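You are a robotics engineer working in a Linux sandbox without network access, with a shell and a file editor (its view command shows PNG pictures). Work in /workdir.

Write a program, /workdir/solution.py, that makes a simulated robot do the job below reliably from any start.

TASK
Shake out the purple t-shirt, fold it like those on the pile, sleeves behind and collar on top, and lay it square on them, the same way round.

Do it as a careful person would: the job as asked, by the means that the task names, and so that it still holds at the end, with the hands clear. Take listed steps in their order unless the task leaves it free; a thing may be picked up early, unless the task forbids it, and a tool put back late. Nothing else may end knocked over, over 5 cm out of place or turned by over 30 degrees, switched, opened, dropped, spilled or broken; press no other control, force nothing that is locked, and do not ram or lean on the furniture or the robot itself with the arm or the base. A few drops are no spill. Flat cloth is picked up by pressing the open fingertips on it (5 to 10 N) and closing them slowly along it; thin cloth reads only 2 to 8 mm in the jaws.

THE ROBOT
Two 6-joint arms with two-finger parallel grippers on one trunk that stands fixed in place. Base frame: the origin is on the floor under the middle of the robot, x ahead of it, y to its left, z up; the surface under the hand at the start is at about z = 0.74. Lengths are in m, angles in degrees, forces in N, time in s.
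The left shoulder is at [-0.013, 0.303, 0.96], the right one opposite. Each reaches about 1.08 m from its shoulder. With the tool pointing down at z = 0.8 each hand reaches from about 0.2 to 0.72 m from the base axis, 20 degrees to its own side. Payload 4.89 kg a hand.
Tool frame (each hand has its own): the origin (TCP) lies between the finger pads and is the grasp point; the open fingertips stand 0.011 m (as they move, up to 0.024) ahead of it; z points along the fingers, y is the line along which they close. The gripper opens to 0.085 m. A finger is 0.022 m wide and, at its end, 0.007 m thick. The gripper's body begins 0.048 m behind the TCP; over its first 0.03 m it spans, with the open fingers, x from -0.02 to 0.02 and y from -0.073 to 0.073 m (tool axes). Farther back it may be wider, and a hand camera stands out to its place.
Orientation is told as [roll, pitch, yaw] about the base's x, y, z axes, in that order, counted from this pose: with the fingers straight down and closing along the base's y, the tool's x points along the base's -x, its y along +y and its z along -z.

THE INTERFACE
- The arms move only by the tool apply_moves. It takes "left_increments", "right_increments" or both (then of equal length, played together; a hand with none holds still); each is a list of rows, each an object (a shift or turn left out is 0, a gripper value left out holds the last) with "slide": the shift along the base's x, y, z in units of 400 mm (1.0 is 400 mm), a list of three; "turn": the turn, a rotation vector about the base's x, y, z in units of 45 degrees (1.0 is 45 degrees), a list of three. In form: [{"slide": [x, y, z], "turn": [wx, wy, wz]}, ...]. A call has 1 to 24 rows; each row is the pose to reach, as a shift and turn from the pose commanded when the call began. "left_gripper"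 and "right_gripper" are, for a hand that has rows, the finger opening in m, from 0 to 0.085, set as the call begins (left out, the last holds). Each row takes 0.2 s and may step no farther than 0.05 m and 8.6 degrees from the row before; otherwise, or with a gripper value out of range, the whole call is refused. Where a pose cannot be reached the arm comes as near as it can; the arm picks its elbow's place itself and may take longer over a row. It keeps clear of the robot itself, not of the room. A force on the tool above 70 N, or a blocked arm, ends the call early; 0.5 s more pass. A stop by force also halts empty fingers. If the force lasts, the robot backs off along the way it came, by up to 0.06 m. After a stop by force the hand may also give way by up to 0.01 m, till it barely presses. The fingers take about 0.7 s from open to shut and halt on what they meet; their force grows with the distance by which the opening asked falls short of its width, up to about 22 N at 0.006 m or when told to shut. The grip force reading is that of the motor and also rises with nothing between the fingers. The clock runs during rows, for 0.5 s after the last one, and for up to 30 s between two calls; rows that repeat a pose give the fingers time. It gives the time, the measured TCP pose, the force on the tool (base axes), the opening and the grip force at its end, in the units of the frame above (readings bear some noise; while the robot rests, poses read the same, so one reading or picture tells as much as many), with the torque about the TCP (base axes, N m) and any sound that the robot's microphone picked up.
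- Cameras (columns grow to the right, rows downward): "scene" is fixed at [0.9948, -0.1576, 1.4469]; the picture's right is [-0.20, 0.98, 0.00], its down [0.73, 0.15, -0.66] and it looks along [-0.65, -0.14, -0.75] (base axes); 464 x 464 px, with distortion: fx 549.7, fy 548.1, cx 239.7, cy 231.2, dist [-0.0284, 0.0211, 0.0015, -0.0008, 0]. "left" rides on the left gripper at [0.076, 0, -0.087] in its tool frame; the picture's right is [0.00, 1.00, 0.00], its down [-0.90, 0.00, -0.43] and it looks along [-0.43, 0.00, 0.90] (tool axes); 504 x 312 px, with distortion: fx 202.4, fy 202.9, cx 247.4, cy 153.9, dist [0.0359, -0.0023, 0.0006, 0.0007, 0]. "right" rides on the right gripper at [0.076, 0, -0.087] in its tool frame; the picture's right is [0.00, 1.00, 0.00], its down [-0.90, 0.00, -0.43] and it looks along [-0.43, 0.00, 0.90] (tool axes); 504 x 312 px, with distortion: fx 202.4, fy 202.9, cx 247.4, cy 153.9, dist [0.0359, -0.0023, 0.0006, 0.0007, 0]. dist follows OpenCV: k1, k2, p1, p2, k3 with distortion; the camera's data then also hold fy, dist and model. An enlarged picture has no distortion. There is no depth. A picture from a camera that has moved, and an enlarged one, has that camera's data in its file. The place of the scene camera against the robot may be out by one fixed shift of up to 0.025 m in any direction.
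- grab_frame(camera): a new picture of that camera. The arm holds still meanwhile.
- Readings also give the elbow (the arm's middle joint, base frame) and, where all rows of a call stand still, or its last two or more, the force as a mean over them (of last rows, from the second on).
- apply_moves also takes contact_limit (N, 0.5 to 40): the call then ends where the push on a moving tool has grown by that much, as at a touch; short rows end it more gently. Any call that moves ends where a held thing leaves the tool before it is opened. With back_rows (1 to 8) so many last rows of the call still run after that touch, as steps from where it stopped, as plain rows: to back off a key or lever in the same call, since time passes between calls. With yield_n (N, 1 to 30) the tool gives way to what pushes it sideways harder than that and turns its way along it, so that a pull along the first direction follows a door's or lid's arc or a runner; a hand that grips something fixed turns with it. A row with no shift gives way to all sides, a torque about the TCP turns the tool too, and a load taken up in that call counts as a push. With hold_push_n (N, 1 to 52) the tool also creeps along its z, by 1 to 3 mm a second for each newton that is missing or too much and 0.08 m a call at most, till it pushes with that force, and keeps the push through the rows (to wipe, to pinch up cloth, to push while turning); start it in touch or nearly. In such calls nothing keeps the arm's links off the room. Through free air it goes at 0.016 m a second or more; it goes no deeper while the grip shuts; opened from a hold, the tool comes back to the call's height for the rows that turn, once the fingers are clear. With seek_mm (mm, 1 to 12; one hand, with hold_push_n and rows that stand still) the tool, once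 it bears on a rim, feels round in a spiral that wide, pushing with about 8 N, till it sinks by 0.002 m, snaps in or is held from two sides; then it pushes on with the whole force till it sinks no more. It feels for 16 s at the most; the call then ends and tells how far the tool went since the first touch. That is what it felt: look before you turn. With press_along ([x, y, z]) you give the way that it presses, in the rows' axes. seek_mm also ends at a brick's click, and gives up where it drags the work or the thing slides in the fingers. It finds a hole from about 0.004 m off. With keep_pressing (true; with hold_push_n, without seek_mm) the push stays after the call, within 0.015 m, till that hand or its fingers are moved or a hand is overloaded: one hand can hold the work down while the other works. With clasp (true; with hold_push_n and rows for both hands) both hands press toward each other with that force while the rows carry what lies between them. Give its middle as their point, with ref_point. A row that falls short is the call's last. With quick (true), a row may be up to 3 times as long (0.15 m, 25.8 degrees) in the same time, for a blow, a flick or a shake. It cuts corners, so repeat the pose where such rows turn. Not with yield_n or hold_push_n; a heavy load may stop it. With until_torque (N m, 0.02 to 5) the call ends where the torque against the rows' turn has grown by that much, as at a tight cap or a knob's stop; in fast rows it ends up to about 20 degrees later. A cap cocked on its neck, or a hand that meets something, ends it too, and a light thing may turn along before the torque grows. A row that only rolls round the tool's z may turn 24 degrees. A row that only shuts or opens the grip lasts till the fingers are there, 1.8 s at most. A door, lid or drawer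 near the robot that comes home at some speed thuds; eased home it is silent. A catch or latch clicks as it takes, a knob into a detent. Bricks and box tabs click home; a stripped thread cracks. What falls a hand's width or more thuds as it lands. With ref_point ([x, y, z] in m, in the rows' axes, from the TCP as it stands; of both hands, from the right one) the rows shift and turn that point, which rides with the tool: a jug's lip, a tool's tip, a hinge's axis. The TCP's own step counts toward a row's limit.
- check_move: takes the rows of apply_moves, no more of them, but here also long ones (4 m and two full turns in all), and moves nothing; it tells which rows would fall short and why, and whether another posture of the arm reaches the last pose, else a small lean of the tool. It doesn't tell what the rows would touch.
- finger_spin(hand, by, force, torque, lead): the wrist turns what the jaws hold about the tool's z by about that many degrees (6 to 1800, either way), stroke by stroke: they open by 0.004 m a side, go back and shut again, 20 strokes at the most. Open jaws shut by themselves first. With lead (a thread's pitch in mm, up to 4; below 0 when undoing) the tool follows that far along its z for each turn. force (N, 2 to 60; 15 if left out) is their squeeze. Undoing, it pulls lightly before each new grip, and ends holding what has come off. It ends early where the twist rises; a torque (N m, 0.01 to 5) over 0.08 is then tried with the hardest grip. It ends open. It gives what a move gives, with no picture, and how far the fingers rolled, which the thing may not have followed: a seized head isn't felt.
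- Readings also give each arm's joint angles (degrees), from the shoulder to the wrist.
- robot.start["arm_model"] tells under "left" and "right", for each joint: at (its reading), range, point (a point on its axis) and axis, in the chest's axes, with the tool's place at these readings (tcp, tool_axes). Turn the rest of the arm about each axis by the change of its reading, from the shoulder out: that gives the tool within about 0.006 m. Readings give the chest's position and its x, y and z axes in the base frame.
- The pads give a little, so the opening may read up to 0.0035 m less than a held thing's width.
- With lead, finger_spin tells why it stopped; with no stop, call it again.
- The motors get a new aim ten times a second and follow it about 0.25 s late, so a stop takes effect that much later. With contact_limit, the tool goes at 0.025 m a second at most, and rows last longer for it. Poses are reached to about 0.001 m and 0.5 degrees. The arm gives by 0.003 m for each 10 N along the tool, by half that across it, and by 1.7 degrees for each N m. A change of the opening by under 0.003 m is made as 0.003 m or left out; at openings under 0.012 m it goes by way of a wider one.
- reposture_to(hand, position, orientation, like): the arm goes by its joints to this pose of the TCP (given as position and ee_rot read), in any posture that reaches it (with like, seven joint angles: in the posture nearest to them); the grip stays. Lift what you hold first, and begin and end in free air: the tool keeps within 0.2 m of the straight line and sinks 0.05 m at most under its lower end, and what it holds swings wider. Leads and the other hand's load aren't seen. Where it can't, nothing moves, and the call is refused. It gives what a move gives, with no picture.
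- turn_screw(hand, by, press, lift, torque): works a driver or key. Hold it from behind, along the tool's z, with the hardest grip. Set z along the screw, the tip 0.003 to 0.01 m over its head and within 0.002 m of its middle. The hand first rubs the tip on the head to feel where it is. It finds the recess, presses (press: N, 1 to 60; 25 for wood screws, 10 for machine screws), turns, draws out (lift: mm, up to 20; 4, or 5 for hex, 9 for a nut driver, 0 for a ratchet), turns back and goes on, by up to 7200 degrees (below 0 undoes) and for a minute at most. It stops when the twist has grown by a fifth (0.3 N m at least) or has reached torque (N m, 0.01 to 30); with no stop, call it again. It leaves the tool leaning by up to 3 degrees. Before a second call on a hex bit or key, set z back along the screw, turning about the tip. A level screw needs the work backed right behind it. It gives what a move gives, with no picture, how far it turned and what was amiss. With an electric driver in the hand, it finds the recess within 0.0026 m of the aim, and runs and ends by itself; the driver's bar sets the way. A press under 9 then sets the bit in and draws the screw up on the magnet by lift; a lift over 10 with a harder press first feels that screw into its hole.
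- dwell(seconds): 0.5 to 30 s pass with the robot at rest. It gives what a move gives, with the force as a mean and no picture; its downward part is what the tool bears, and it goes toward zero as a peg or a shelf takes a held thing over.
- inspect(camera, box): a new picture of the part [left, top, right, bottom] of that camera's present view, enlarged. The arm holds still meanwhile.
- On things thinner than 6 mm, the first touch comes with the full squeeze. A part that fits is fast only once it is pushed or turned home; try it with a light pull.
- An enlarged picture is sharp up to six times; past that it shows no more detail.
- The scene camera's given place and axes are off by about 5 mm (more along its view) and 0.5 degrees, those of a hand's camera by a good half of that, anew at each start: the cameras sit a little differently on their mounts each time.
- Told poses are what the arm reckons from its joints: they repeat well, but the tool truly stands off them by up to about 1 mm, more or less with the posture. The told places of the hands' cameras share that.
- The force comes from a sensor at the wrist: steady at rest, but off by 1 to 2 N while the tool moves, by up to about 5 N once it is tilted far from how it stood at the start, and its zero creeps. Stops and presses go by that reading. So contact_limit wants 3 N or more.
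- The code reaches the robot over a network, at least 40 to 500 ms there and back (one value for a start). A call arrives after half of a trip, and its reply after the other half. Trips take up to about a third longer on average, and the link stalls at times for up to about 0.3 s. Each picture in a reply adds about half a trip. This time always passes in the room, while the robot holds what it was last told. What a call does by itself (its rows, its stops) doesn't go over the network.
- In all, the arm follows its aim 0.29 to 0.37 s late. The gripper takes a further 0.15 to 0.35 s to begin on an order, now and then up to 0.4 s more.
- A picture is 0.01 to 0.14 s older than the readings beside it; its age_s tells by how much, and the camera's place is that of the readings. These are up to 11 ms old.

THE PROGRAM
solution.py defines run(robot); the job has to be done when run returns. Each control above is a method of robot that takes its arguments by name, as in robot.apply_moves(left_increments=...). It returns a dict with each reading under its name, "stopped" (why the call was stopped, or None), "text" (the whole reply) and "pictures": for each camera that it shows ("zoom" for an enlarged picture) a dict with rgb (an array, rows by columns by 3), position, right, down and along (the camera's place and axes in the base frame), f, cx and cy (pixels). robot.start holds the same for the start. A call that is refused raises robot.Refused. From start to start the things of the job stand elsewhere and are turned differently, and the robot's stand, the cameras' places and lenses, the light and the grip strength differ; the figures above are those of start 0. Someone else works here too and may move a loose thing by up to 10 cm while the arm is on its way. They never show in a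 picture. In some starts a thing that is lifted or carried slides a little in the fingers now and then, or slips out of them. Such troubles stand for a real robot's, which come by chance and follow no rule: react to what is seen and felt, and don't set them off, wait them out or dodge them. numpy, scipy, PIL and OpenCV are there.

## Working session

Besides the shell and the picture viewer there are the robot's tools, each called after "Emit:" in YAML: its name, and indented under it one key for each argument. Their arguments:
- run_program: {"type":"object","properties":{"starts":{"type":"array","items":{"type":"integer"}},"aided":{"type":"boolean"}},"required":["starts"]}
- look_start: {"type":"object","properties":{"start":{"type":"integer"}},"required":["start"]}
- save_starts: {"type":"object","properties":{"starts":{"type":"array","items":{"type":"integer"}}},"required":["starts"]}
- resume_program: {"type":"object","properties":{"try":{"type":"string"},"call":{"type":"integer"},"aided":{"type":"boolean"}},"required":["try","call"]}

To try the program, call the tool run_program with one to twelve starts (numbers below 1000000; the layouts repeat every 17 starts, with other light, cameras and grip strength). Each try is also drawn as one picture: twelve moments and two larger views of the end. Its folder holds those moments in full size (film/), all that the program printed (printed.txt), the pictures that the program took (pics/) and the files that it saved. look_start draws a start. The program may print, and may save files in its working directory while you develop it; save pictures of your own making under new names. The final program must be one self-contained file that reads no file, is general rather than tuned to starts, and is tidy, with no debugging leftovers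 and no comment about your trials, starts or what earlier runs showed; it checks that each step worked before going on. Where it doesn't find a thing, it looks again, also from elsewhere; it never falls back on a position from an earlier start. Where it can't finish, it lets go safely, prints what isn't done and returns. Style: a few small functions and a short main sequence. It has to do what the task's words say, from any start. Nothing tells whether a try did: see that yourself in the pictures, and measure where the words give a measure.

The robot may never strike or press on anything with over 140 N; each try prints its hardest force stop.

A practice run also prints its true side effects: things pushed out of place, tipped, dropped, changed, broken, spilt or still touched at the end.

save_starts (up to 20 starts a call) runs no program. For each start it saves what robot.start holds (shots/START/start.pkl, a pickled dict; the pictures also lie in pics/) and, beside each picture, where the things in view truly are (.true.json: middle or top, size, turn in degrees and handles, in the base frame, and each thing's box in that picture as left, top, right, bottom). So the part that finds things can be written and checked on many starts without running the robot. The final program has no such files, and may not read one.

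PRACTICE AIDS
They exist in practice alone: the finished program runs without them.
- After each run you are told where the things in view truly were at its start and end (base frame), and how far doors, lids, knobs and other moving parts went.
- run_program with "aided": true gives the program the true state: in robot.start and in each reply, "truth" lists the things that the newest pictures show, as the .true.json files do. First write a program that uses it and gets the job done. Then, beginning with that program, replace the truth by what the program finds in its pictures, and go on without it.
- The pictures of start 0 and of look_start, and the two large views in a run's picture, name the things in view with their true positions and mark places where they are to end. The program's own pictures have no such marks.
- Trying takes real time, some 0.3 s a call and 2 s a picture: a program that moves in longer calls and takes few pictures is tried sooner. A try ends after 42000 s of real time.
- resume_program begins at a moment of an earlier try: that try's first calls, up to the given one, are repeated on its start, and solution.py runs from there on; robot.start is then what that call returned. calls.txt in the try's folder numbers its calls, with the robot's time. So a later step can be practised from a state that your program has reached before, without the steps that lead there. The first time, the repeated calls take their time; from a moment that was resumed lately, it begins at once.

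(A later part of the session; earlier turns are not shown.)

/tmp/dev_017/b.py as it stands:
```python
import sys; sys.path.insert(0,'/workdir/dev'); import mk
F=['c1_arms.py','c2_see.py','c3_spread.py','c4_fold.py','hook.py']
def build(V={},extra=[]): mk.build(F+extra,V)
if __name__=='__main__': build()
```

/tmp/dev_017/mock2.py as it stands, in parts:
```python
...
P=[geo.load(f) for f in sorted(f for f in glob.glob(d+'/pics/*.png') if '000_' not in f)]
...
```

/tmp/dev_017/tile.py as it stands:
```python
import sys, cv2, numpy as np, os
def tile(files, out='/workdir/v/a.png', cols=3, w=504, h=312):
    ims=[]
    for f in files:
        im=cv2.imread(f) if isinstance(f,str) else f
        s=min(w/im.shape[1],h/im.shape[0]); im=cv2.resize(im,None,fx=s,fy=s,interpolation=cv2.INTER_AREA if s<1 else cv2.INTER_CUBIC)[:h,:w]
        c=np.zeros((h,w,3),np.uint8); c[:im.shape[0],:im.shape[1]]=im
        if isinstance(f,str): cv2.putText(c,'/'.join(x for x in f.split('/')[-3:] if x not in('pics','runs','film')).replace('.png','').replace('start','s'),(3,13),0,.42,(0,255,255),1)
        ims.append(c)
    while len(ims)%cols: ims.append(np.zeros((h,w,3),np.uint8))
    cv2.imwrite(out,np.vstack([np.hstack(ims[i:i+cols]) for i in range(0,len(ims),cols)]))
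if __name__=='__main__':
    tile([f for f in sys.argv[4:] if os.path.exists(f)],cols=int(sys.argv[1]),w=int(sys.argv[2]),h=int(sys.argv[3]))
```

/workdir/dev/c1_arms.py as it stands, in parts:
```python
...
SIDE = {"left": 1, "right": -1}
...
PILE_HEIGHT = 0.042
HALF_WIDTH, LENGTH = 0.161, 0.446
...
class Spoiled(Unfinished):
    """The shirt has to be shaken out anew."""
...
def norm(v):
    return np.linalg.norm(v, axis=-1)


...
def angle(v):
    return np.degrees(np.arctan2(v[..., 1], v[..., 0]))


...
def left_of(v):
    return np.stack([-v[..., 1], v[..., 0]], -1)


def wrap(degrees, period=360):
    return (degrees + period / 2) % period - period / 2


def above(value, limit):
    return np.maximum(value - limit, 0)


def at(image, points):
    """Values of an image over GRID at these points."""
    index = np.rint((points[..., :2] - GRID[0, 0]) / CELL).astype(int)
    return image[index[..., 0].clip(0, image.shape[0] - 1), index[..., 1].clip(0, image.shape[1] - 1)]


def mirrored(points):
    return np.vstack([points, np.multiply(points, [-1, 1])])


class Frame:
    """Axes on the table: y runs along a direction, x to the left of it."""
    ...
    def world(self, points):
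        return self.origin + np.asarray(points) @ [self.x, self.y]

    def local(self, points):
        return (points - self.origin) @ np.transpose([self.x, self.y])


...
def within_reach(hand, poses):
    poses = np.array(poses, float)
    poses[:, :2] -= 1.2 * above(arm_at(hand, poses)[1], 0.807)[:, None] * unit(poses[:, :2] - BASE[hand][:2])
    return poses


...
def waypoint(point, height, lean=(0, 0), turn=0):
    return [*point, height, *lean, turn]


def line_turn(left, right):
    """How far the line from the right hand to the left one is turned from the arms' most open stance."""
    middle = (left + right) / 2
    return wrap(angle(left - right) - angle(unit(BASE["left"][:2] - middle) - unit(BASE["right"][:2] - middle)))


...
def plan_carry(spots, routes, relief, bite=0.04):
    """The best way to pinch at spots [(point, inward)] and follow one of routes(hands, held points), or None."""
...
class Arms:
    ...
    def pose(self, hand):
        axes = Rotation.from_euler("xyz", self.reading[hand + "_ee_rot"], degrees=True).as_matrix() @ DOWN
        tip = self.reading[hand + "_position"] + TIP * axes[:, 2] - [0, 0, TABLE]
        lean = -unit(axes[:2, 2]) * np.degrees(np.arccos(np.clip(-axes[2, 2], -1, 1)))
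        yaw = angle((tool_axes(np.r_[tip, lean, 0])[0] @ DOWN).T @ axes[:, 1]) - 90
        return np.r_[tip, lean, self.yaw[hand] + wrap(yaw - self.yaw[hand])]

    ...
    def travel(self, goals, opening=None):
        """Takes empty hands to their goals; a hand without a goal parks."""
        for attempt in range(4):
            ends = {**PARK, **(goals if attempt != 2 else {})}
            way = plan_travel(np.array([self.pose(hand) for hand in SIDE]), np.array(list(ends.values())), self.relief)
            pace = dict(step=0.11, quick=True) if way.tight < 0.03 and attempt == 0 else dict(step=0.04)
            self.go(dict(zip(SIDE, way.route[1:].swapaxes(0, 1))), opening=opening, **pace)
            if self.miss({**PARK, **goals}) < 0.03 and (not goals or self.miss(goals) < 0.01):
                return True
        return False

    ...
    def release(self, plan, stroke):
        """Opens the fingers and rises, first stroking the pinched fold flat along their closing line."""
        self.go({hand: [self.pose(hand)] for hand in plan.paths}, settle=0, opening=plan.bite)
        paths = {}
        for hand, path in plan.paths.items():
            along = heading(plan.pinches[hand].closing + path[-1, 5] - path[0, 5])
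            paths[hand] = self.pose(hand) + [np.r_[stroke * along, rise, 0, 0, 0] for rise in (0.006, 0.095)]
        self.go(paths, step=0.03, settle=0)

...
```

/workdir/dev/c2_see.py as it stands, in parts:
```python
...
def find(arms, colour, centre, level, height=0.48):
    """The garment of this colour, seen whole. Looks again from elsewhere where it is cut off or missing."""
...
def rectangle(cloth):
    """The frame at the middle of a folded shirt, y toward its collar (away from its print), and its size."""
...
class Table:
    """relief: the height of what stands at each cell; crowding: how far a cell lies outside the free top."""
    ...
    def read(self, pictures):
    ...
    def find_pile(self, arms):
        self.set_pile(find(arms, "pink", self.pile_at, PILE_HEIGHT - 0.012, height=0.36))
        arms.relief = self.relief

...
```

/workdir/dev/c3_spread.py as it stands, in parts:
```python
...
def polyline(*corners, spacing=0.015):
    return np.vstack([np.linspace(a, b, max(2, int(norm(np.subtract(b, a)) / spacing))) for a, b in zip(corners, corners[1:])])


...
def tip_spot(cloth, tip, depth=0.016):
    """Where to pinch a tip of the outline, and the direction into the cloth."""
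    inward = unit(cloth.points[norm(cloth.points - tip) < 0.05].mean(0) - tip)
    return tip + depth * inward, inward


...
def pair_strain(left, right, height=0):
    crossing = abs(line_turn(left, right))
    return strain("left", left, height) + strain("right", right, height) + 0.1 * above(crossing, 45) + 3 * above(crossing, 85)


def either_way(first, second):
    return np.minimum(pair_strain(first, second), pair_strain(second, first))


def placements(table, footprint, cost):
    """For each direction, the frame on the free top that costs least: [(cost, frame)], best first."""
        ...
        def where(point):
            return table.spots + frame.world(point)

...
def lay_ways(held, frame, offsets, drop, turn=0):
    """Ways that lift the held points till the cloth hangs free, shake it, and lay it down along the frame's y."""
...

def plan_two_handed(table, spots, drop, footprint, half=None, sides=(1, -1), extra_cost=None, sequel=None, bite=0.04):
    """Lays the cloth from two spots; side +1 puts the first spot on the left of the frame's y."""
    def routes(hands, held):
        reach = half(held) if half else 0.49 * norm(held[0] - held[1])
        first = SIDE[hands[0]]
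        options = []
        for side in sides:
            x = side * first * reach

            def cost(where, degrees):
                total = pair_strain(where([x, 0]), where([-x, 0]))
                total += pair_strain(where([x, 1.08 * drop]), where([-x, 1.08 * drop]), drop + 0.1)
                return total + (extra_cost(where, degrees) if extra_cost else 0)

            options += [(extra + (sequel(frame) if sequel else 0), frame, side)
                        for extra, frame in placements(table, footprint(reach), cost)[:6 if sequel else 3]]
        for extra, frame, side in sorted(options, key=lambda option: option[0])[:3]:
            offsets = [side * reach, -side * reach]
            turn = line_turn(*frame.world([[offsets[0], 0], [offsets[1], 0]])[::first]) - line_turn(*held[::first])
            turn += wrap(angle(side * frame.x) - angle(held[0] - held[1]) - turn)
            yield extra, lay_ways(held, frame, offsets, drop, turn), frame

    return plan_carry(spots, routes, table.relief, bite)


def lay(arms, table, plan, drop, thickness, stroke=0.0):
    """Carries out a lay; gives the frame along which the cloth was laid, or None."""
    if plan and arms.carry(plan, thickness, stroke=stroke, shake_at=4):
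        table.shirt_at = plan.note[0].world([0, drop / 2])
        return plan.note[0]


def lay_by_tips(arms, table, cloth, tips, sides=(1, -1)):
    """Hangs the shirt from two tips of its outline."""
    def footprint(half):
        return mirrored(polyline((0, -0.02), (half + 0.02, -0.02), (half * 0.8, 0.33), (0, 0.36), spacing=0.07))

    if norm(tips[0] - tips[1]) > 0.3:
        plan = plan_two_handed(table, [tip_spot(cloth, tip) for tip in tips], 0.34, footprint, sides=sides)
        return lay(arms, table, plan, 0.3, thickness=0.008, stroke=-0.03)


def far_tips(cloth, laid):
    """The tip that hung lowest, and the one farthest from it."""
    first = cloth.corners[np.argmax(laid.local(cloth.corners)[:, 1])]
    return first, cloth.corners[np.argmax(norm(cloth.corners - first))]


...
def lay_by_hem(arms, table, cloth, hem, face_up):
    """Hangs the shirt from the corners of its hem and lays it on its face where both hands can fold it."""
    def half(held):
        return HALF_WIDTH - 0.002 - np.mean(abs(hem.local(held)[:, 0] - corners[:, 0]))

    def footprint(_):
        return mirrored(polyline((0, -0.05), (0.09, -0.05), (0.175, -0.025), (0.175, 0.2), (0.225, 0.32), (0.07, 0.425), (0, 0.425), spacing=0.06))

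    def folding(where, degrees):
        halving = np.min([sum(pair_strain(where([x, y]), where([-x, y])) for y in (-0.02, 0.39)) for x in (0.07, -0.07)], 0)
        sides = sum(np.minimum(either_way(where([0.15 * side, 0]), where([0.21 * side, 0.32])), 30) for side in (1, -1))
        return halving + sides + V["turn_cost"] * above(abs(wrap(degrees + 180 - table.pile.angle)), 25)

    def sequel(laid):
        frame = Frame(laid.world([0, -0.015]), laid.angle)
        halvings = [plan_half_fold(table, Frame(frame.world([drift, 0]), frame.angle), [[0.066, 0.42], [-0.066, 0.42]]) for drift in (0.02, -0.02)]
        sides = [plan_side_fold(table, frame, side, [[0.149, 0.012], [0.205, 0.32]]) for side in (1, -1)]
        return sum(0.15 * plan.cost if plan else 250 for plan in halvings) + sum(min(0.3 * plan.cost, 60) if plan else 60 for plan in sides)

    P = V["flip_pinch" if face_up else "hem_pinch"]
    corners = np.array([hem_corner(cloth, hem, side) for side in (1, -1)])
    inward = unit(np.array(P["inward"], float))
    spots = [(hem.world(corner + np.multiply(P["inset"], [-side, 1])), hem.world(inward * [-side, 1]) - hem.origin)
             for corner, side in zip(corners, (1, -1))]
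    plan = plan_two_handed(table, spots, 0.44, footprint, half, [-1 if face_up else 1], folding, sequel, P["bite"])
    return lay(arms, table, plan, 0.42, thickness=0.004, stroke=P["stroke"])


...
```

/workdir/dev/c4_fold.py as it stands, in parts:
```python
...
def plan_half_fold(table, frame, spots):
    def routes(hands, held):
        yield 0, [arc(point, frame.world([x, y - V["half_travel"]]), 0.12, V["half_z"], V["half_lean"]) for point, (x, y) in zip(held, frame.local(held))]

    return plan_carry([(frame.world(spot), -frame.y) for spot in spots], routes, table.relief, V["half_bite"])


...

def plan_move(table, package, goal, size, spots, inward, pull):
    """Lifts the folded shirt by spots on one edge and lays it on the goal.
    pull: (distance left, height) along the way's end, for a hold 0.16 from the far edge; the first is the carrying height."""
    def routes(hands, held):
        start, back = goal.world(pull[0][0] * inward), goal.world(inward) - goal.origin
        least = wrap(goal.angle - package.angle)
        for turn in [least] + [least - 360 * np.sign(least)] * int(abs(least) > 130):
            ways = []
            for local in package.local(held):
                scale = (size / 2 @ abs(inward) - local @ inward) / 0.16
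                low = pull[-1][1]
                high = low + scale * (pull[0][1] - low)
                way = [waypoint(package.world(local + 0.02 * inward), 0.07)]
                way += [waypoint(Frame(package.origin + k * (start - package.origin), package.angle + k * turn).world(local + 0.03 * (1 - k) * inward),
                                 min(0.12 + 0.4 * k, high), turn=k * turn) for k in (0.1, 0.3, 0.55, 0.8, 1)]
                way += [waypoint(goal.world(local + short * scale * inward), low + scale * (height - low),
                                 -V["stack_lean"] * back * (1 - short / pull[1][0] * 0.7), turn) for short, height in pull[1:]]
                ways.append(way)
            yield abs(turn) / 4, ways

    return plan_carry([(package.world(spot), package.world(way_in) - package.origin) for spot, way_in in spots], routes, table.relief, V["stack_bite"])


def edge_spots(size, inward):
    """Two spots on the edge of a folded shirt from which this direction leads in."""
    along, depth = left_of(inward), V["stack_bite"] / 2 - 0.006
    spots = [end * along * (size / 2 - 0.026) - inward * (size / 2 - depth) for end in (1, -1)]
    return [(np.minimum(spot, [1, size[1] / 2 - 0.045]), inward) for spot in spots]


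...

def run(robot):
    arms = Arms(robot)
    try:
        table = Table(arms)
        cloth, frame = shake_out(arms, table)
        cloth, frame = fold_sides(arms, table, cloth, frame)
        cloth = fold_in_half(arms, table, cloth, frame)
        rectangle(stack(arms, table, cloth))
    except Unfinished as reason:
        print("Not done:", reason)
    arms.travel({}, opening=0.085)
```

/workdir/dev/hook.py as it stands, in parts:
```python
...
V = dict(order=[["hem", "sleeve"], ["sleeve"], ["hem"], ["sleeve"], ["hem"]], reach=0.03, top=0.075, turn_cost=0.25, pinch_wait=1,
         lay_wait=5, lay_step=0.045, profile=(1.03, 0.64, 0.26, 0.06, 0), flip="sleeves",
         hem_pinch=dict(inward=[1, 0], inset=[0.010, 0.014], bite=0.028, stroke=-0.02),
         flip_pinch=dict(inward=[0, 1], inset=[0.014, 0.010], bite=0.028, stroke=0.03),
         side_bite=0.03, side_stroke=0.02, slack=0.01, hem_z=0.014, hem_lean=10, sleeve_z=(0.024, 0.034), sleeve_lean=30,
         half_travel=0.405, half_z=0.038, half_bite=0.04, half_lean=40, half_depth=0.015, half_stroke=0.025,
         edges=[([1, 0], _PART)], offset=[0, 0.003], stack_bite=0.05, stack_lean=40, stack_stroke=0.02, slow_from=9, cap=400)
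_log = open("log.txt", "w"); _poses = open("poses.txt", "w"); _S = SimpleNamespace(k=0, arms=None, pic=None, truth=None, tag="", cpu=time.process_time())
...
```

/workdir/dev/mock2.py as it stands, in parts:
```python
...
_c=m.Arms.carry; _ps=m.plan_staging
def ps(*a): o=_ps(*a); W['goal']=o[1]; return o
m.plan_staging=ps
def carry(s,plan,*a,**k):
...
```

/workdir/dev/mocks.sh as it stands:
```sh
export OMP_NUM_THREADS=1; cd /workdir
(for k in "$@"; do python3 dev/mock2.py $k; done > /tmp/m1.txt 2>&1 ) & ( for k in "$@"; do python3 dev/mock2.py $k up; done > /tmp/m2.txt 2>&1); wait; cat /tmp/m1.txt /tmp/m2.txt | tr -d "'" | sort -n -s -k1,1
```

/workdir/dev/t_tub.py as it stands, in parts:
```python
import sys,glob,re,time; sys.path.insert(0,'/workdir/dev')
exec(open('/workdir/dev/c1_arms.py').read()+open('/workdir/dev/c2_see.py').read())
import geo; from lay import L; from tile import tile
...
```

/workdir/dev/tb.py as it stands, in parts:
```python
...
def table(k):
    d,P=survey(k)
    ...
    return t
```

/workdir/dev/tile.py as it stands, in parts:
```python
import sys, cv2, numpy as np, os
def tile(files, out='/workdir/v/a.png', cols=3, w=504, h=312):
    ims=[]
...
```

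```bash
cd /workdir; python3 - <<'EOF'
s=open('dev/c3_spread.py').read()
a=s.index('def plan_two_handed'); b=s.index('def lay(')
s=s[:a]+'''def lay_strain(where, x, drop):
    """A rough cost of a lay with the left hand this far to the left and the right hand opposite."""
    return sum(pair_strain(where([x, y]), where([-x, y]), height) for y, height in ((0, 0), (1.08 * drop, drop + 0.1)))


def plan_two_handed(table, spots, drop, half, places, sides=(1, -1), bite=0.04):
    """Lays the cloth from two spots, held 2 * half apart, at one of places(x of the left hand).
    Side +1 puts the first spot on the left of the frame's y."""
    def routes(hands, held):
        first = SIDE[hands[0]]
        options = [(cost, frame, side) for side in sides for cost, frame in places(side * first * half)]
        for cost, frame, side in sorted(options, key=lambda option: option[0])[:3]:
            offsets = [side * half, -side * half]
            turn = line_turn(*frame.world([[offsets[0], 0], [offsets[1], 0]])[::first]) - line_turn(*held[::first])
            turn += wrap(angle(side * frame.x) - angle(held[0] - held[1]) - turn)
            yield cost, lay_ways(held, frame, offsets, drop, turn), frame

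    return plan_carry(spots, routes, table.relief, bite)


def folding_places(table):
    """The frames in which the spread shirt has room and both hands can fold it: [(cost, frame)]."""
    def cost(where, degrees):
        laying = np.minimum(lay_strain(where, 0.135, 0.44), lay_strain(where, -0.135, 0.44))
        halving = np.min([sum(pair_strain(where([x, y]), where([-x, y])) for y in (-0.02, 0.39)) for x in (0.07, -0.07)], 0)
        sides = sum(np.minimum(either_way(where([0.15 * side, 0]), where([0.21 * side, 0.32])), 30) for side in (1, -1))
        return laying + halving + sides + V["turn_cost"] * above(abs(wrap(degrees + 180 - table.pile.angle)), 25)

    def sequel(laid):
        frames = [Frame(laid.world(drift), laid.angle) for drift in mirrored([[0.015, 0], [0.015, -0.03]])]
        halvings = [plan_half_fold(table, frame, [[0.066, 0.42], [-0.066, 0.42]]) for frame in frames]
        return sum(0.08 * plan.cost if plan else 120 for plan in halvings)

    footprint = mirrored(polyline((0, -0.035), (0.175, -0.03), (0.175, 0.2), (0.225, 0.32), (0.07, 0.435), (0, 0.435), spacing=0.06))
    return [(rough + sequel(frame), frame) for rough, frame in placements(table, footprint, cost)[:12]]


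'''+s[b:]
a=s.index('def lay_by_tips'); b=s.index('def far_tips')
s=s[:a]+'''def lay_by_tips(arms, table, cloth, tips, sides=(1, -1)):
    """Hangs the shirt from two tips of its outline."""
    spots = [tip_spot(cloth, tip) for tip in tips]
    half = 0.49 * norm(spots[0][0] - spots[1][0]) - 0.018
    footprint = mirrored(polyline((0, -0.02), (half + 0.02, -0.02), (half * 0.8, 0.33), (0, 0.36), spacing=0.07))

    def places(x):
        return placements(table, footprint, lambda where, _: lay_strain(where, x, 0.34))[:3]

    if half > 0.11:
        return lay(arms, table, plan_two_handed(table, spots, 0.34, half, places, sides), 0.3, thickness=0.008, stroke=-0.03)


'''+s[b:]
a=s.index('    def half(held):'); b=s.index('    P = V["flip_pinch"')
s=s[:a]+'''    def places(x):
        return [(cost + lay_strain(frame.world, x, 0.44), frame) for cost, frame in table.folding_places]

'''+s[b:]
s=s.replace('''    plan = plan_two_handed(table, spots, 0.44, footprint, half, [-1 if face_up else 1], folding, sequel, P["bite"])
''','''    half = HALF_WIDTH - 0.002 - P["inset"][0] - inward[0] * P["bite"] / 2
    plan = plan_two_handed(table, spots, 0.44, half, places, [-1 if face_up else 1], P["bite"])
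''')
open('dev/c3_spread.py','w').write(s)
s=open('dev/c4_fold.py').read()
s=s.replace('''        table = Table(arms)
''','''        table = Table(arms)
        table.folding_places = folding_places(table)
''').replace('V["half_travel"]]), 0.12,','V["half_travel"]]), V["half_top"],')
open('dev/c4_fold.py','w').write(s)
s=open('dev/c1_arms.py').read()
s=s.replace('''            paths[hand] = self.pose(hand) + [np.r_[stroke * along, rise, 0, 0, 0] for rise in (0.006, 0.095)]
''','''            rises = 0.006 + 0.03 * np.sin(np.radians(norm(path[-1, 3:5]))), 0.095
            paths[hand] = self.pose(hand) + [np.r_[stroke * along, rise, 0, 0, 0] for rise in rises]
''')
open('dev/c1_arms.py','w').write(s)
s=open('dev/hook.py').read()
s=s.replace("half_travel=0.405,","half_travel=0.40, half_top=0.15,")
open('dev/hook.py','w').write(s)
EOF
python3 dev/b.py; time bash dev/mocks.sh 0 1 2 3 4 5 6 7 8 9 11 12
```

```text
[]
0 lay -100 [0.15 0.28] side (lr, 140) side (r, 5) side (r, 2) half (rl, 348) staged (rl, 139, -95, [30, 38]) placed (rl, 616, -4, [37, 54]) clock 231.3
clock 283.1
clock 314.2
0 lay 90 [-0.23  0.24] side (rl, 186) side (r, 5) side (r, 3) half (lr, 192) placed (rl, 655, 76, [38, 59]) clock 222.7
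clock 312.8
1 lay 0 [-0.07  0.07] side (rl, 9) side (rl, 11) half (lr, 64) placed (rl, 225, 150, [33, 16]) clock 192.7
1 lay 150 [-0.16  0.45] side (rl, 9) side (l, 5) side (l, 30) half (rl, 113) placed (rl, 85, 3, [37, 16]) clock 211.1
2 lay -120 [0.14 0.31] side (r, 4) side (r, 5) side (r, 2) half (rl, 163) staged (rl, 77, -62, [33, 30]) placed (rl, 605, 1, [45, 50]) clock 227.6
2 lay 100 [-0.21  0.28] side (rl, 98) side (r, 5) side (r, 3) half (lr, 193) placed (rl, 622, 79, [38, 53]) clock 227.0
3 lay 0 [-0.11  0.02] side (lr, 52) side (rl, 11) half (lr, 62) placed (lr, 1069, 152, [10, 60]) placed (lr, 1025, 152, [10, 61]) clock 263.4
3 lay 160 [-0.15  0.47] side (rl, 41) side (l, 25) side (l, 65) half (rl, 182) placed (rl, 128, -6, [37, 27]) clock 217.4
4 lay -110 [0.16 0.27] side (lr, 133) side (r, 5) side (r, 2) half (rl, 228) staged (rl, 102, -59, [33, 30]) staged (rl, 52, -1, [30, 38]) staged (rl, 58, 3, [30, 38]) staged (rl, 57, 1, [30, 38]) Not done: the folded shirt could not be taken to the pile
4 lay 90 [-0.23  0.22] side (rl, 136) side (r, 5) side (r, 3) half (lr, 235) staged (rl, 216, 100, [30, 37]) staged (rl, 52, -1, [30, 38]) staged (rl, 59, 2, [30, 38]) staged (rl, 61, 0, [30, 38]) Not done: the folded shirt could not be taken to the pile
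5 lay_by_hem:False:1s lay_by_hem:False:1s lay_by_hem:False:1s lay_by_hem:False:1s lay_by_hem:False:1s Not done: the shirt could not be spread flat
5 lay 160 [-0.16  0.46] side (rl, 7) side (rl, 98) half (rl, 69) placed (rl, 257, 38, [37, 27]) clock 200.9
6 lay 90 [-0.23  0.32] side (rl, 136) side (r, 5) side (r, 3) half (lr, 102) placed (rl, 808, 103, [16, 60]) clock 202.8
6 lay -130 [0.11 0.35] side (rl, 97) side (r, 4) side (r, 1) half (rl, 162) staged (rl, 38, -34, [33, 37]) placed (rl, 876, 0, [37, 45]) clock 267.8
7 lay 0 [-0.08  0.03] side (rl, 11) side (rl, 14) half (lr, 62) placed (lr, 138, -166, [21, 45]) clock 189.9
7 lay 160 [-0.14  0.48] side (rl, 36) side (l, 5) side (l, 9) half (rl, 136) staged (rl, 37, 35, [37, 33]) placed (lr, 162, -3, [16, 38]) clock 246.2
8 lay -90 [0.19 0.25] side (lr, 29) side (r, 5) side (r, 2) half (rl, 342) staged (rl, 76, -69, [30, 30]) placed (rl, 698, 4, [23, 53]) clock 234.0
8 lay 80 [-0.22  0.18] side (rl, 97) side (r, 5) side (r, 37) half (lr, 183) placed (rl, 729, 123, [37, 54]) placed (rl, 732, 121, [33, 54]) placed (rl, 715, 122, [33, 54]) clock 320.9
9 lay -100 [0.2 0.3] side (lr, 80) side (r, 5) side (r, 2) half (rl, 365) staged (rl, 75, -64, [33, 30]) placed (rl, 630, -1, [37, 57]) clock 226.2
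9 lay 90 [-0.21  0.28] side (rl, 186) side (r, 5) side (r, 3) half (lr, 179) placed (rl, 673, 105, [38, 54]) clock 225.2
11 lay -90 [0.16 0.25] side (lr, 36) side (r, 5) side (r, 4) half (rl, 375) staged (rl, 88, -101, [30, 40]) placed (rl, 387, -3, [22, 27]) clock 233.9
11 lay 100 [-0.25  0.28] side (rl, 98) side (r, 5) side (r, 3) half (lr, 161) placed (rl, 434, 69, [40, 30]) clock 226.6
12 lay -110 [0.14 0.31] side (lr, 126) side (r, 5) side (r, 2) half (rl, 293) staged (rl, 55, -47, [31, 37]) placed (rl, 566, -3, [37, 47]) clock 230.4
12 lay 100 [-0.22  0.3 ] side (rl, 105) side (r, 7) side (r, 3) half (lr, 138) placed (rl, 622, 105, [38, 53]) clock 233.8
real	3m32.053s
user	6m44.919s
sys	0m8.862s
```

```bash
cd /workdir; for d in 3 8u 8 3u; do echo == $d; grep -n "TRAVEL\|route" /tmp/mock/$d/log.txt | cut -c1-330 | head -8; done; echo; for d in 5 5u; do echo == $d; sed "s/{'centre.*//" /tmp/mock/$d/log.txt | sed -n 2,32p | cut -c1-200; done; echo; tail -22 /tmp/mock/4/log.txt | cut -c1-220
```

```text
== 3
37:  93.9    route 7 tight 0.042 cost 69
40: 110.6    route 7 tight 0.047 cost 98
48: 119.2    route 7 tight 0.046 cost 67
51: 137.2    route 7 tight 0.078 cost 137
59: 142.5    route 7 tight 0.0 cost 63
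70: 165.4    route 7 tight 0.048 cost 173
71: 174.4    route 7 tight 0.058 cost 275
72: 188.5    route 7 tight 0.058 cost 110
== 8u
73: 179.5    route 4 tight 0.057 cost 80
82: 188.6    route 7 tight 0.035 cost 111
83: 196.0    route 7 tight 0.035 cost 179
84: 215.9    route 7 tight 0.035 cost 111
85: 223.3    TRAVEL FAILED {'right': ([0.471, -0.387, 0.118, -12.58, -8.17, -147.0], [0.471, -0.387, 0.118, -12.58, -8.17, -147.0]), 'left': ([0.597, -0.305, 0.118, 12.58, 8.17, -147.0], [0.591, -0.297, 0.118, 12.58, 8.17, -147.0])}
96: 235.2    route 7 tight 0.042 cost 130
97: 242.6    route 7 tight 0.042 cost 197
98: 255.5    route 4 tight 0.041 cost 73
== 8
79: 168.0    route 4 tight 0.043 cost 77
82: 188.8    route 7 tight 0.039 cost 55
91: 196.8    route 4 tight 0.042 cost 80
95: 218.4    route 7 tight 0.065 cost 139
== 3u
36: 115.2    route 7 tight 0.0 cost 34
46: 118.3    route 7 tight 0.021 cost 46
73: 167.1    route 7 tight 0.04 cost 69
76: 185.0    route 7 tight 0.0 cost 28
88: 209.6    route 4 tight 0.048 cost 47

== 5
   2.3   see purple 1 call 2 [0.623, 0.163] area 0.0246 emblem 0 whole True
  10.7   see pink 1 call 10 [0.585, -0.243] area 0.0412 emblem 40 whole True
  10.7   rect [0.585, -0.243] 20.0 [0.183, 0.224] extent [[-0.095, -0.114], [0.094, 0.114]]
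  13.0   see purple 2 call 12 [0.624, 0.163] area 0.025 emblem 0 whole True
  13.0   hem None 1
  13.0 draw_out call 12
  13.0   plan [[0.63, 0.065]] (20, [([0.8, 0.308], 231)]) cpu 10.8
  13.0       left closing 67 from [0.63, 0.065, 0.0, 0.0, 0.0, -22.599] to [0.8, 0.308, 0.012, 0.0, 0.0, -22.599] leans [0, 0, 0, 0, 11, 21, 11, 0, 0, 0, 0]
  20.6   pinch True ('left', 0.002, [0.008, 0.018, 0.018], [0.0, 0.0, 0.0])
  34.2   release ('left', 0.002, [-0.0, 0.0, 0.0])
  39.3   see purple 3 call 24 [0.665, 0.129] area 0.0521 emblem 0 whole True
  39.3   hem ([0.614, 0.169], -46) 0.0223
  39.3 lay_by_tips call 24
  39.3   plan [[0.512, -0.044], [0.811, 0.319]] (2, [([0.8, 0.1], 171)]) cpu 0.8
  39.3       right closing 51 from [0.512, -0.044, 0.0, 0.0, 0.0, -39.164] to [0.766, -0.109, 0.012, 0.0, 0.0, -8.81] leans [0, 0, 0, 0, 0, 0, 0, 0, 0, 0, 0]
  39.3       left closing -126 from [0.811, 0.319, 0.0, 0.0, 0.0, -35.601] to [0.834, 0.309, 0.012, 0.0, 0.0, -5.246] leans [0, 0, 0, 0, 0, 0, 0, 0, 0, 0, 0]
  46.7   pinch True ('right', 0.002, [0.013, 0.016, 0.014], [0.0, 0.0, 0.0]) ('left', 0.002, [-0.012, -0.016, 0.014], [0.0, 0.0, 0.0])
  57.8   release ('right', 0.002, [0.0, 0.0, -0.0]) ('left', 0.002, [0.0, -0.0, -0.0])
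  63.3   see purple 4 call 35 [0.663, 0.122] area 0.1302 emblem 0 whole True
  63.3   hem ([0.473, 0.154], -9) 0.0012
  63.3 lay_by_hem call 35
  63.3   plan [[0.51, 0.3], [0.463, -0.0]] None cpu 0.7
  66.7   see purple 5 call 39 [0.664, 0.122] area 0.1307 emblem 0 whole True
  66.7   hem ([0.473, 0.154], -10) 0.0011
  66.7   flat None [0.491, 0.37]
  66.7 draw_out call 39
  66.7   plan [[0.763, -0.126]] (22, [([0.576, -0.076], 71)]) cpu 0.8
  66.7       left closing 103 from [0.763, -0.126, 0.0, 0.0, 0.0, 12.629] to [0.576, -0.076, 0.012, 0.0, 0.0, 12.629] leans [0, 0, 0, 8, 8, 22, 8, 0, 0, 0, 0]
  74.5   pinch True ('left', 0.002, [-0.004, 0.02, 0.018], [0.0, 0.0, 0.0])
  89.1   release ('left', 0.002, [0.0, 0.0, 0.0])
  94.2   see purple 6 call 51 [0.643, 0.138] area 0.0519 emblem 0 whole True
== 5u
   2.3   see purple 1 call 2 [0.623, 0.163] area 0.0246 emblem 0 whole True
  10.7   see pink 1 call 10 [0.585, -0.243] area 0.0412 emblem 40 whole True
  10.7   rect [0.585, -0.243] 20.0 [0.183, 0.224] extent [[-0.095, -0.114], [0.094, 0.114]]
  13.0   see purple 2 call 12 [0.624, 0.163] area 0.025 emblem 0 whole True
  13.0   hem None 1
  13.0 draw_out call 12
  13.0   plan [[0.63, 0.065]] (20, [([0.8, 0.308], 231)]) cpu 10.8
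  13.0       left closing 67 from [0.63, 0.065, 0.0, 0.0, 0.0, -22.599] to [0.8, 0.308, 0.012, 0.0, 0.0, -22.599] leans [0, 0, 0, 0, 11, 21, 11, 0, 0, 0, 0]
  20.6   pinch True ('left', 0.002, [0.008, 0.018, 0.018], [0.0, 0.0, 0.0])
  34.2   release ('left', 0.002, [-0.0, 0.0, 0.0])
  39.3   see purple 3 call 24 [0.665, 0.129] area 0.0521 emblem 0 whole True
  39.3   hem ([0.614, 0.169], -46) 0.0223
  39.3 lay_by_tips call 24
  39.3   plan [[0.512, -0.044], [0.811, 0.319]] (2, [([0.8, 0.1], 171)]) cpu 0.9
  39.3       right closing 51 from [0.512, -0.044, 0.0, 0.0, 0.0, -39.164] to [0.766, -0.109, 0.012, 0.0, 0.0, -8.81] leans [0, 0, 0, 0, 0, 0, 0, 0, 0, 0, 0]
  39.3       left closing -126 from [0.811, 0.319, 0.0, 0.0, 0.0, -35.601] to [0.834, 0.309, 0.012, 0.0, 0.0, -5.246] leans [0, 0, 0, 0, 0, 0, 0, 0, 0, 0, 0]
  46.7   pinch True ('right', 0.002, [0.013, 0.016, 0.014], [0.0, 0.0, 0.0]) ('left', 0.002, [-0.012, -0.016, 0.014], [0.0, 0.0, 0.0])
  57.8   release ('right', 0.002, [0.0, 0.0, -0.0]) ('left', 0.002, [0.0, -0.0, -0.0])
  63.3   see purple 4 call 35 [0.663, 0.122] area 0.1302 emblem 39 whole True
  63.3   hem ([0.473, 0.154], -9) 0.0012
  63.3 lay_by_tips call 35
  63.3   plan [[0.837, 0.328], [0.762, -0.128]] (30, [([0.448, 0.1], 1)]) cpu 0.8
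  63.3       left closing -122 from [0.837, 0.328, 0.0, 0.0, 0.0, -32.1] to [0.445, 0.309, 0.012, 0.0, 0.0, -22.076] leans [0, 0, 0, 0, 0, 11, 0, 0, 0, 0, 0]
  63.3       right closing 103 from [0.762, -0.128, 0.0, 0.0, 0.0, 13.227] to [0.451, -0.109, 0.012, 0.0, 0.0, 23.25] leans [0, 0, 0, 7, 15, 22, 7, 0, 0, 0, 0]
  70.9   pinch True ('left', 0.002, [-0.011, -0.017, 0.014], [0.0, 0.0, 0.0]) ('right', 0.002, [-0.005, 0.019, 0.014], [0.0, 0.0, 0.0])
  81.8   release ('left', 0.002, [0.0, 0.0, -0.0]) ('right', 0.002, [0.0, 0.0, -0.0])
  87.1   see purple 5 call 46 [0.588, 0.101] area 0.1295 emblem 0 whole True
  87.1   hem ([0.781, 0.104], 181) 0.0014
  87.1 lay_by_hem call 46
  87.1   plan [[0.768, -0.05], [0.766, 0.256]] (97, [([0.864, 0.004], 161)]) cpu 0.4
  87.1       right closing 91 from [0.768, -0.05, 0.0, 0.0, 0.0, 0.841] to [0.819, -0.123, 0.012, 0.0, 0.0, -18.737] leans [0, 0, 0, 0, 0, 0, 0, 0, 0, 0, 0]

 254.7   rect [0.671, -0.348] -33.0 [0.182, 0.222] extent [[-0.092, -0.113], [0.092, 0.112]]
 257.0   see pink 12 call 122 [0.443, -0.67] area 0.0418 emblem 40 whole True
 257.0   rect [0.443, -0.671] -32.0 [0.185, 0.225] extent [[-0.095, -0.114], [0.095, 0.114]]
 257.0 plan_stacking call 122
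 257.0   plan [[0.688, -0.445], [0.561, -0.362]] None cpu 1.2
 257.0   plan [[0.566, -0.341], [0.688, -0.445]] None cpu 0.5
 257.0   plan [[0.582, -0.316], [0.688, -0.445]] None cpu 0.3
 257.0 plan_staging call 122
 257.0   plan [[0.688, -0.445], [0.561, -0.362]] (193, []) cpu 0.3
 257.0       right closing 57 from [0.688, -0.445, 0.0, 0.0, 0.0, -33.0] to [0.719, -0.407, 0.025, -16.339, -25.16, -32.0] leans [0, 0, 0, 0, 0, 0, 8, 15, 22, 30]
 257.0       left closing 57 from [0.561, -0.362, 0.0, -25.16, 16.339, -33.0] to [0.591, -0.327, 0.025, -33.33, 3.759, -32.0] leans [30, 31, 31, 31, 31, 31, 30, 31, 31, 34]
 257.0   plan [[0.639, -0.241], [0.766, -0.324]] (85, []) cpu 0.2
 257.0       left closing -123 from [0.639, -0.241, 0.0, 0.0, 0.0, -33.0] to [0.641, -0.247, 0.025, 16.339, 25.16, -32.0] leans [0, 0, 8, 8, 8, 8, 11, 15, 22, 30]
 257.0       right closing -123 from [0.766, -0.324, 0.0, 18.87, -12.254, 147.0] to [0.769, -0.327, 0.025, 28.919, 16.991, 148.0] leans [23, 23, 15, 17, 17, 17, 15, 15, 21, 34]
 257.0   plan [[0.558, -0.353], [0.629, -0.244]] (57, []) cpu 0.2
 257.0       right closing -33 from [0.558, -0.353, 0.0, 0.0, 0.0, 57.0] to [0.597, -0.351, 0.025, -25.16, 16.339, 58.0] leans [0, 0, 0, 0, 0, 0, 8, 15, 23, 30]
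 257.0       left closing -33 from [0.629, -0.244, 0.0, 4.085, 6.29, -123.0] to [0.665, -0.241, 0.025, -27.365, 26.714, -122.0] leans [7, 11, 11, 17, 17, 24, 27, 24, 31, 38]
 257.0    route 7 tight 0.038 cost 67
 268.0   pinch True ('right', 0.002, [0.021, -0.014, 0.02], [0.0, 0.0, 0.0]) ('left', 0.002, [0.021, -0.014, 0.021], [0.0, 0.0, 0.0])
 272.5   release ('right', 0.002, [0.0, -0.0, 0.0]) ('left', 0.002, [-0.0, 0.0, 0.0])
 281.0   see purple 13 call 131 [0.687, -0.332] area 0.0407 emblem 38 whole True
 283.1 end
```

```bash
cd /workdir; python3 - <<'EOF'
s=open('dev/c1_arms.py').read()
s=s.replace('''        """Takes empty hands to their goals; a hand without a goal parks."""
''','''        """Takes empty hands to their goals; a hand without a goal parks."""
        goals = {hand: within_reach(hand, [goal])[0] for hand, goal in goals.items()}
''')
open('dev/c1_arms.py','w').write(s)
s=open('dev/c4_fold.py').read()
a=s.index('def plan_move'); b=s.index('def edge_spots')
s=s[:a]+'''def plan_move(table, package, goal, size, inward, pull):
    """Lifts the folded shirt by the edge from which a direction leads in, and lays it on the goal.
    pull: (distance left, height) along the way's end, for a hold 0.16 from the far edge; the first is the carrying height."""
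    def way(hand, local, turn, stop):
        scale, low = (size / 2 @ abs(inward) - local @ inward) / 0.16, pull[-1][1]
        start, back = goal.world(pull[0][0] * inward), goal.world(inward) - goal.origin
        points = [waypoint(package.world(local + 0.02 * inward), 0.07)]
        for k in (0.1, 0.3, 0.55, 0.8, 1):
            frame = Frame(package.origin + k * (start - package.origin), package.angle + k * turn)
            points.append(waypoint(frame.world(local + 0.03 * (1 - k) * inward), min(0.12 + 0.4 * k, low + scale * (pull[0][1] - low)), turn=k * turn))
        for short, height in pull[1:]:
            if hand == "left" and short < stop:
                short, height = stop, np.interp(stop, *np.transpose(pull[::-1]))
            points.append(waypoint(goal.world(local + short * scale * inward), low + scale * (height - low),
                                   -V["stack_lean"] * back * (1 - short / pull[1][0] * 0.7), turn))
        return points

    def routes(hands, held):
        least = wrap(goal.angle - package.angle)
        for stop in (0, 0.025, 0.05):
            for turn in [least] + [least - 360 * np.sign(least)] * int(abs(least) > 130):
                yield abs(turn) / 4 + V["stop_cost"] * stop, [way(hand, local, turn, stop) for hand, local in zip(hands, package.local(held))]

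    spots = [end * left_of(inward) * (size / 2 - 0.022) - inward * (size / 2 - V["stack_bite"] / 2 + 0.006) for end in (1, -1)]
    spots = np.minimum(spots, [1, size[1] / 2 - 0.045])
    return plan_carry([(package.world(spot), package.world(inward) - package.origin) for spot in spots], routes, table.relief, V["stack_bite"])


def staging_place(table):
    """A place beside the pile where a folded shirt lies the same way round and both hands reach it."""
    frame = Frame([0, 0], table.pile.angle)
    crowding = at(table.crowding, table.spots[:, None] + frame.world(mirrored([[0.1, 0.12], [0.1, 0], [0.1, -0.12]])))
    cost = 3000 * crowding.max(1) + 100 * norm(table.spots - table.pile.world([0.3, 0]))
    cost += pair_strain(*(table.spots + frame.world([-0.08, y]) for y in (-0.09, 0.09)))
    return Frame(table.spots[cost.argmin()], frame.angle)


def plan_staging(table, package, goal, size):
    plans = [plan_move(table, package, goal, size, inward, [(0.11, 0.11), (0.06, 0.07), (0.025, 0.04), (0, 0.025)])
             for inward in np.array([[1.0, 0], [-1, 0], [0, 1]])]
    return min(filter(None, plans), key=lambda plan: plan.cost, default=None)


def plan_stacking(table, package, size):
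    """Lifts the folded shirt by one edge onto the pile."""
    goal = Frame(table.pile.world(V["offset"]), table.pile.angle)
    plans = (plan_move(table, package, goal, size, np.array(inward, float), pull) for inward, pull in V["edges"])
    return next(filter(None, plans), None)


def stack(arms, table, cloth):
    for _ in range(4):
        package, size = rectangle(cloth)
        table.find_pile(arms)
        place = staging_place(table)
        plan, staged = plan_stacking(table, package, size), plan_stacking(table, place, size)
        if staged and (plan is None or plan.cost > staged.cost + 250) and (move := plan_staging(table, package, place, size)):
            arms.carry(move, thickness=0.014, force=12, stroke=-V["stack_stroke"])
            package = place
        elif arms.carry(plan, thickness=0.014, force=12, stroke=-V["stack_stroke"], slow_from=V["slow_from"]):
            return find(arms, "purple", table.pile.origin, PILE_HEIGHT + 0.014, height=0.36)
        cloth = find(arms, "purple", package.origin, 0.014)
    raise Spoiled("the folded shirt could not be taken to the pile")


'''+s[s.index('def run(robot)'):]
open('dev/c4_fold.py','w').write(s)
s=open('dev/hook.py').read()
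s=s.replace("slow_from=9,","slow_from=9, stop_cost=12000,")
open('dev/hook.py','w').write(s)
s=open('dev/mock2.py').read()
s=s.replace("W['goal']=o[1]","W['goal']=a[2]")
open('dev/mock2.py','w').write(s)
EOF
python3 dev/b.py; cd dev; cat > t_why3.py <<'EOF'
import t_why; from t_why import *
t_why.VERB=0; t=table(5); t.folding_places=m.folding_places(t)
for c,f in sorted(t.folding_places,key=lambda o:o[0]): print(round(c),round(m.wrap(f.angle-t.frame.angle)),t.frame.local(f.origin).round(2),round(float(m.lay_strain(f.world,.135,.44))),round(float(m.lay_strain(f.world,-.135,.44))))
t_why.VERB=1
hem=m.Frame([.473,.154],-9); m.hem_corner=lambda c,f,s:np.array([s*.161,0]); m.lay=lambda a,t,p,*x,**k:print(bool(p))
m.lay_by_hem(None,t,None,hem,False)
t=table(4); print('L4'); m.plan_stacking(t,m.staging_place(t),np.array([.19,.21]))
EOF
python3 t_why3.py 2>&1 | cut -c1-260
```

```text
[]
86 150 [-0.21  0.46] 417 11
88 160 [-0.16  0.46] 498 7
96 -180 [-0.05  0.46] 695 8
97 170 [-0.08  0.46] 615 7
113 140 [-0.24  0.48] 361 17
116 -170 [0.01 0.46] 790 13
123 130 [-0.21  0.43] 270 47
136 120 [-0.24  0.45] 377 30
142 -160 [0.06 0.45] 730 16
142 -150 [0.05 0.45] 507 17
173 -130 [0.08 0.4 ] 326 21
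187 -140 [0.08 0.42] 400 19
     left -99 yaw -9 cost 266 tr 0.033 {} [0, 0, 0, 0, 7, 15, 7, 7, 22, 31, 7]
     right 81 yaw -9 cost 753 tr 0.034 {'span': [0, 0, 0, 0, 0, 11, 0, 0, 0, 0, 0]} [0, 8, 15, 30, 68, 68, 62, 60, 23, 17, 55]
      clash [ 0.  0.  0.  0.  0.  0.  0.  0.  0.  0. 33.]
     left -99 yaw -9 cost 468 tr 0.056 {'roll': [0, 0, 0, 0, 0, 0, 0, 5, 0, 0, 10]} [0, 0, 0, 0, 11, 15, 15, 30, 17, 21, 11]
     right 81 yaw -9 cost 1046 tr 0.048 {'wrist': [0, 0, 0, 0, 0, 0, 0, 0, 0, 12, 2]} [0, 0, 8, 31, 67, 69, 67, 34, 67, 62, 53]
      clash [ 0.  0.  0.  0.  0.  0.  0.  0.  0.  1. 47.]
     left -99 yaw -9 cost 45 tr 0.0 {} [0, 0, 0, 11, 21, 32, 17, 7, 0, 0, 0]
     right 81 yaw 171 cost 167 tr 0.0 {} [0, 0, 0, 11, 34, 48, 34, 27, 27, 34, 34]
      clash [0. 0. 0. 0. 0. 0. 0. 0. 0. 0. 0.]
True
L4
     left 17 yaw -73 cost 11225 tr 0.357 {'span': [17, 0, 0, 0, 6, 38, 66, 149, 196, 243, 283, 329, 349], 'hull': [16, 0, 0, 0, 0, 0, 0, 0, 0, 0, 0, 0, 9]} [45, 46, 46, 53, 60, 60, 60, 60, 68, 68, 60, 52, 52]
     right 57 yaw -33 cost 402 tr 0.003 {} [52, 42, 42, 42, 54, 57, 57, 47, 55, 38, 38, 38, 38]
      clash [3. 0. 0. 0. 0. 0. 0. 0. 0. 0. 0. 0. 0.]
     left 17 yaw -73 cost 10771 tr 0.303 {'span': [17, 0, 0, 0, 6, 38, 66, 149, 196, 243, 283, 303, 303], 'hull': [16, 0, 0, 0, 0, 0, 0, 0, 0, 0, 0, 0, 0]} [45, 46, 46, 53, 60, 60, 60, 60, 68, 68, 60, 60, 60]
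     right 57 yaw -33 cost 401 tr 0.003 {} [52, 42, 42, 42, 54, 57, 57, 47, 55, 38, 38, 38, 38]
      clash [3. 0. 0. 0. 0. 0. 0. 0. 0. 0. 0. 0. 0.]
     left 17 yaw -73 cost 10261 tr 0.271 {'span': [17, 0, 0, 0, 6, 38, 66, 149, 196, 243, 271, 271, 271], 'hull': [16, 0, 0, 0, 0, 0, 0, 0, 0, 0, 0, 0, 0]} [45, 46, 46, 53, 60, 60, 60, 60, 68, 68, 60, 60, 60]
     right 57 yaw -33 cost 419 tr 0.003 {} [52, 42, 42, 42, 54, 57, 57, 47, 55, 55, 38, 38, 38]
      clash [3. 0. 0. 0. 0. 0. 0. 0. 0. 1. 0. 0. 0.]
     right 57 yaw -33 cost 22 tr 0.0 {} [0, 0, 0, 0, 0, 0, 8, 15, 15, 17, 17, 30, 38]
     left 57 yaw -33 cost 2215 tr 0.104 {'span': [0, 0, 0, 0, 0, 0, 0, 0, 0, 0, 37, 82, 103]} [38, 38, 38, 38, 38, 38, 38, 38, 48, 65, 65, 60, 60]
      clash [0. 0. 0. 0. 0. 0. 0. 0. 0. 0. 0. 0. 0.]
     right 57 yaw -33 cost 36 tr 0.0 {} [0, 0, 0, 0, 0, 0, 8, 15, 15, 17, 17, 17, 17]
     left 57 yaw -33 cost 1792 tr 0.058 {'span': [0, 0, 0, 0, 0, 0, 0, 0, 0, 0, 37, 58, 58]} [38, 38, 38, 38, 38, 38, 38, 38, 48, 65, 65, 65, 65]
      clash [0. 0. 0. 0. 0. 0. 0. 0. 0. 0. 0. 0. 0.]
     right 57 yaw -33 cost 61 tr 0.0 {} [0, 0, 0, 0, 0, 0, 8, 15, 15, 17, 21, 17, 17]
     left 57 yaw -33 cost 1254 tr 0.023 {'span': [0, 0, 0, 0, 0, 0, 0, 0, 0, 0, 23, 23, 23]} [38, 38, 38, 38, 38, 38, 38, 38, 48, 65, 65, 65, 65]
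      clash [0. 0. 0. 0. 0. 0. 0. 0. 0. 0. 0. 0. 0.]
```

```bash
cd /workdir; python3 dev/tile.py 6 320 320 $(ls runs/017_start*/w*half.png | head -6) $(ls runs/017_start*/w*placed.png | head -6) $(ls runs/017_start*/w*half.png | tail -n +7|head -6) $(ls runs/017_start*/w*placed.png | tail -n +7)
```

```text
(no output)
```

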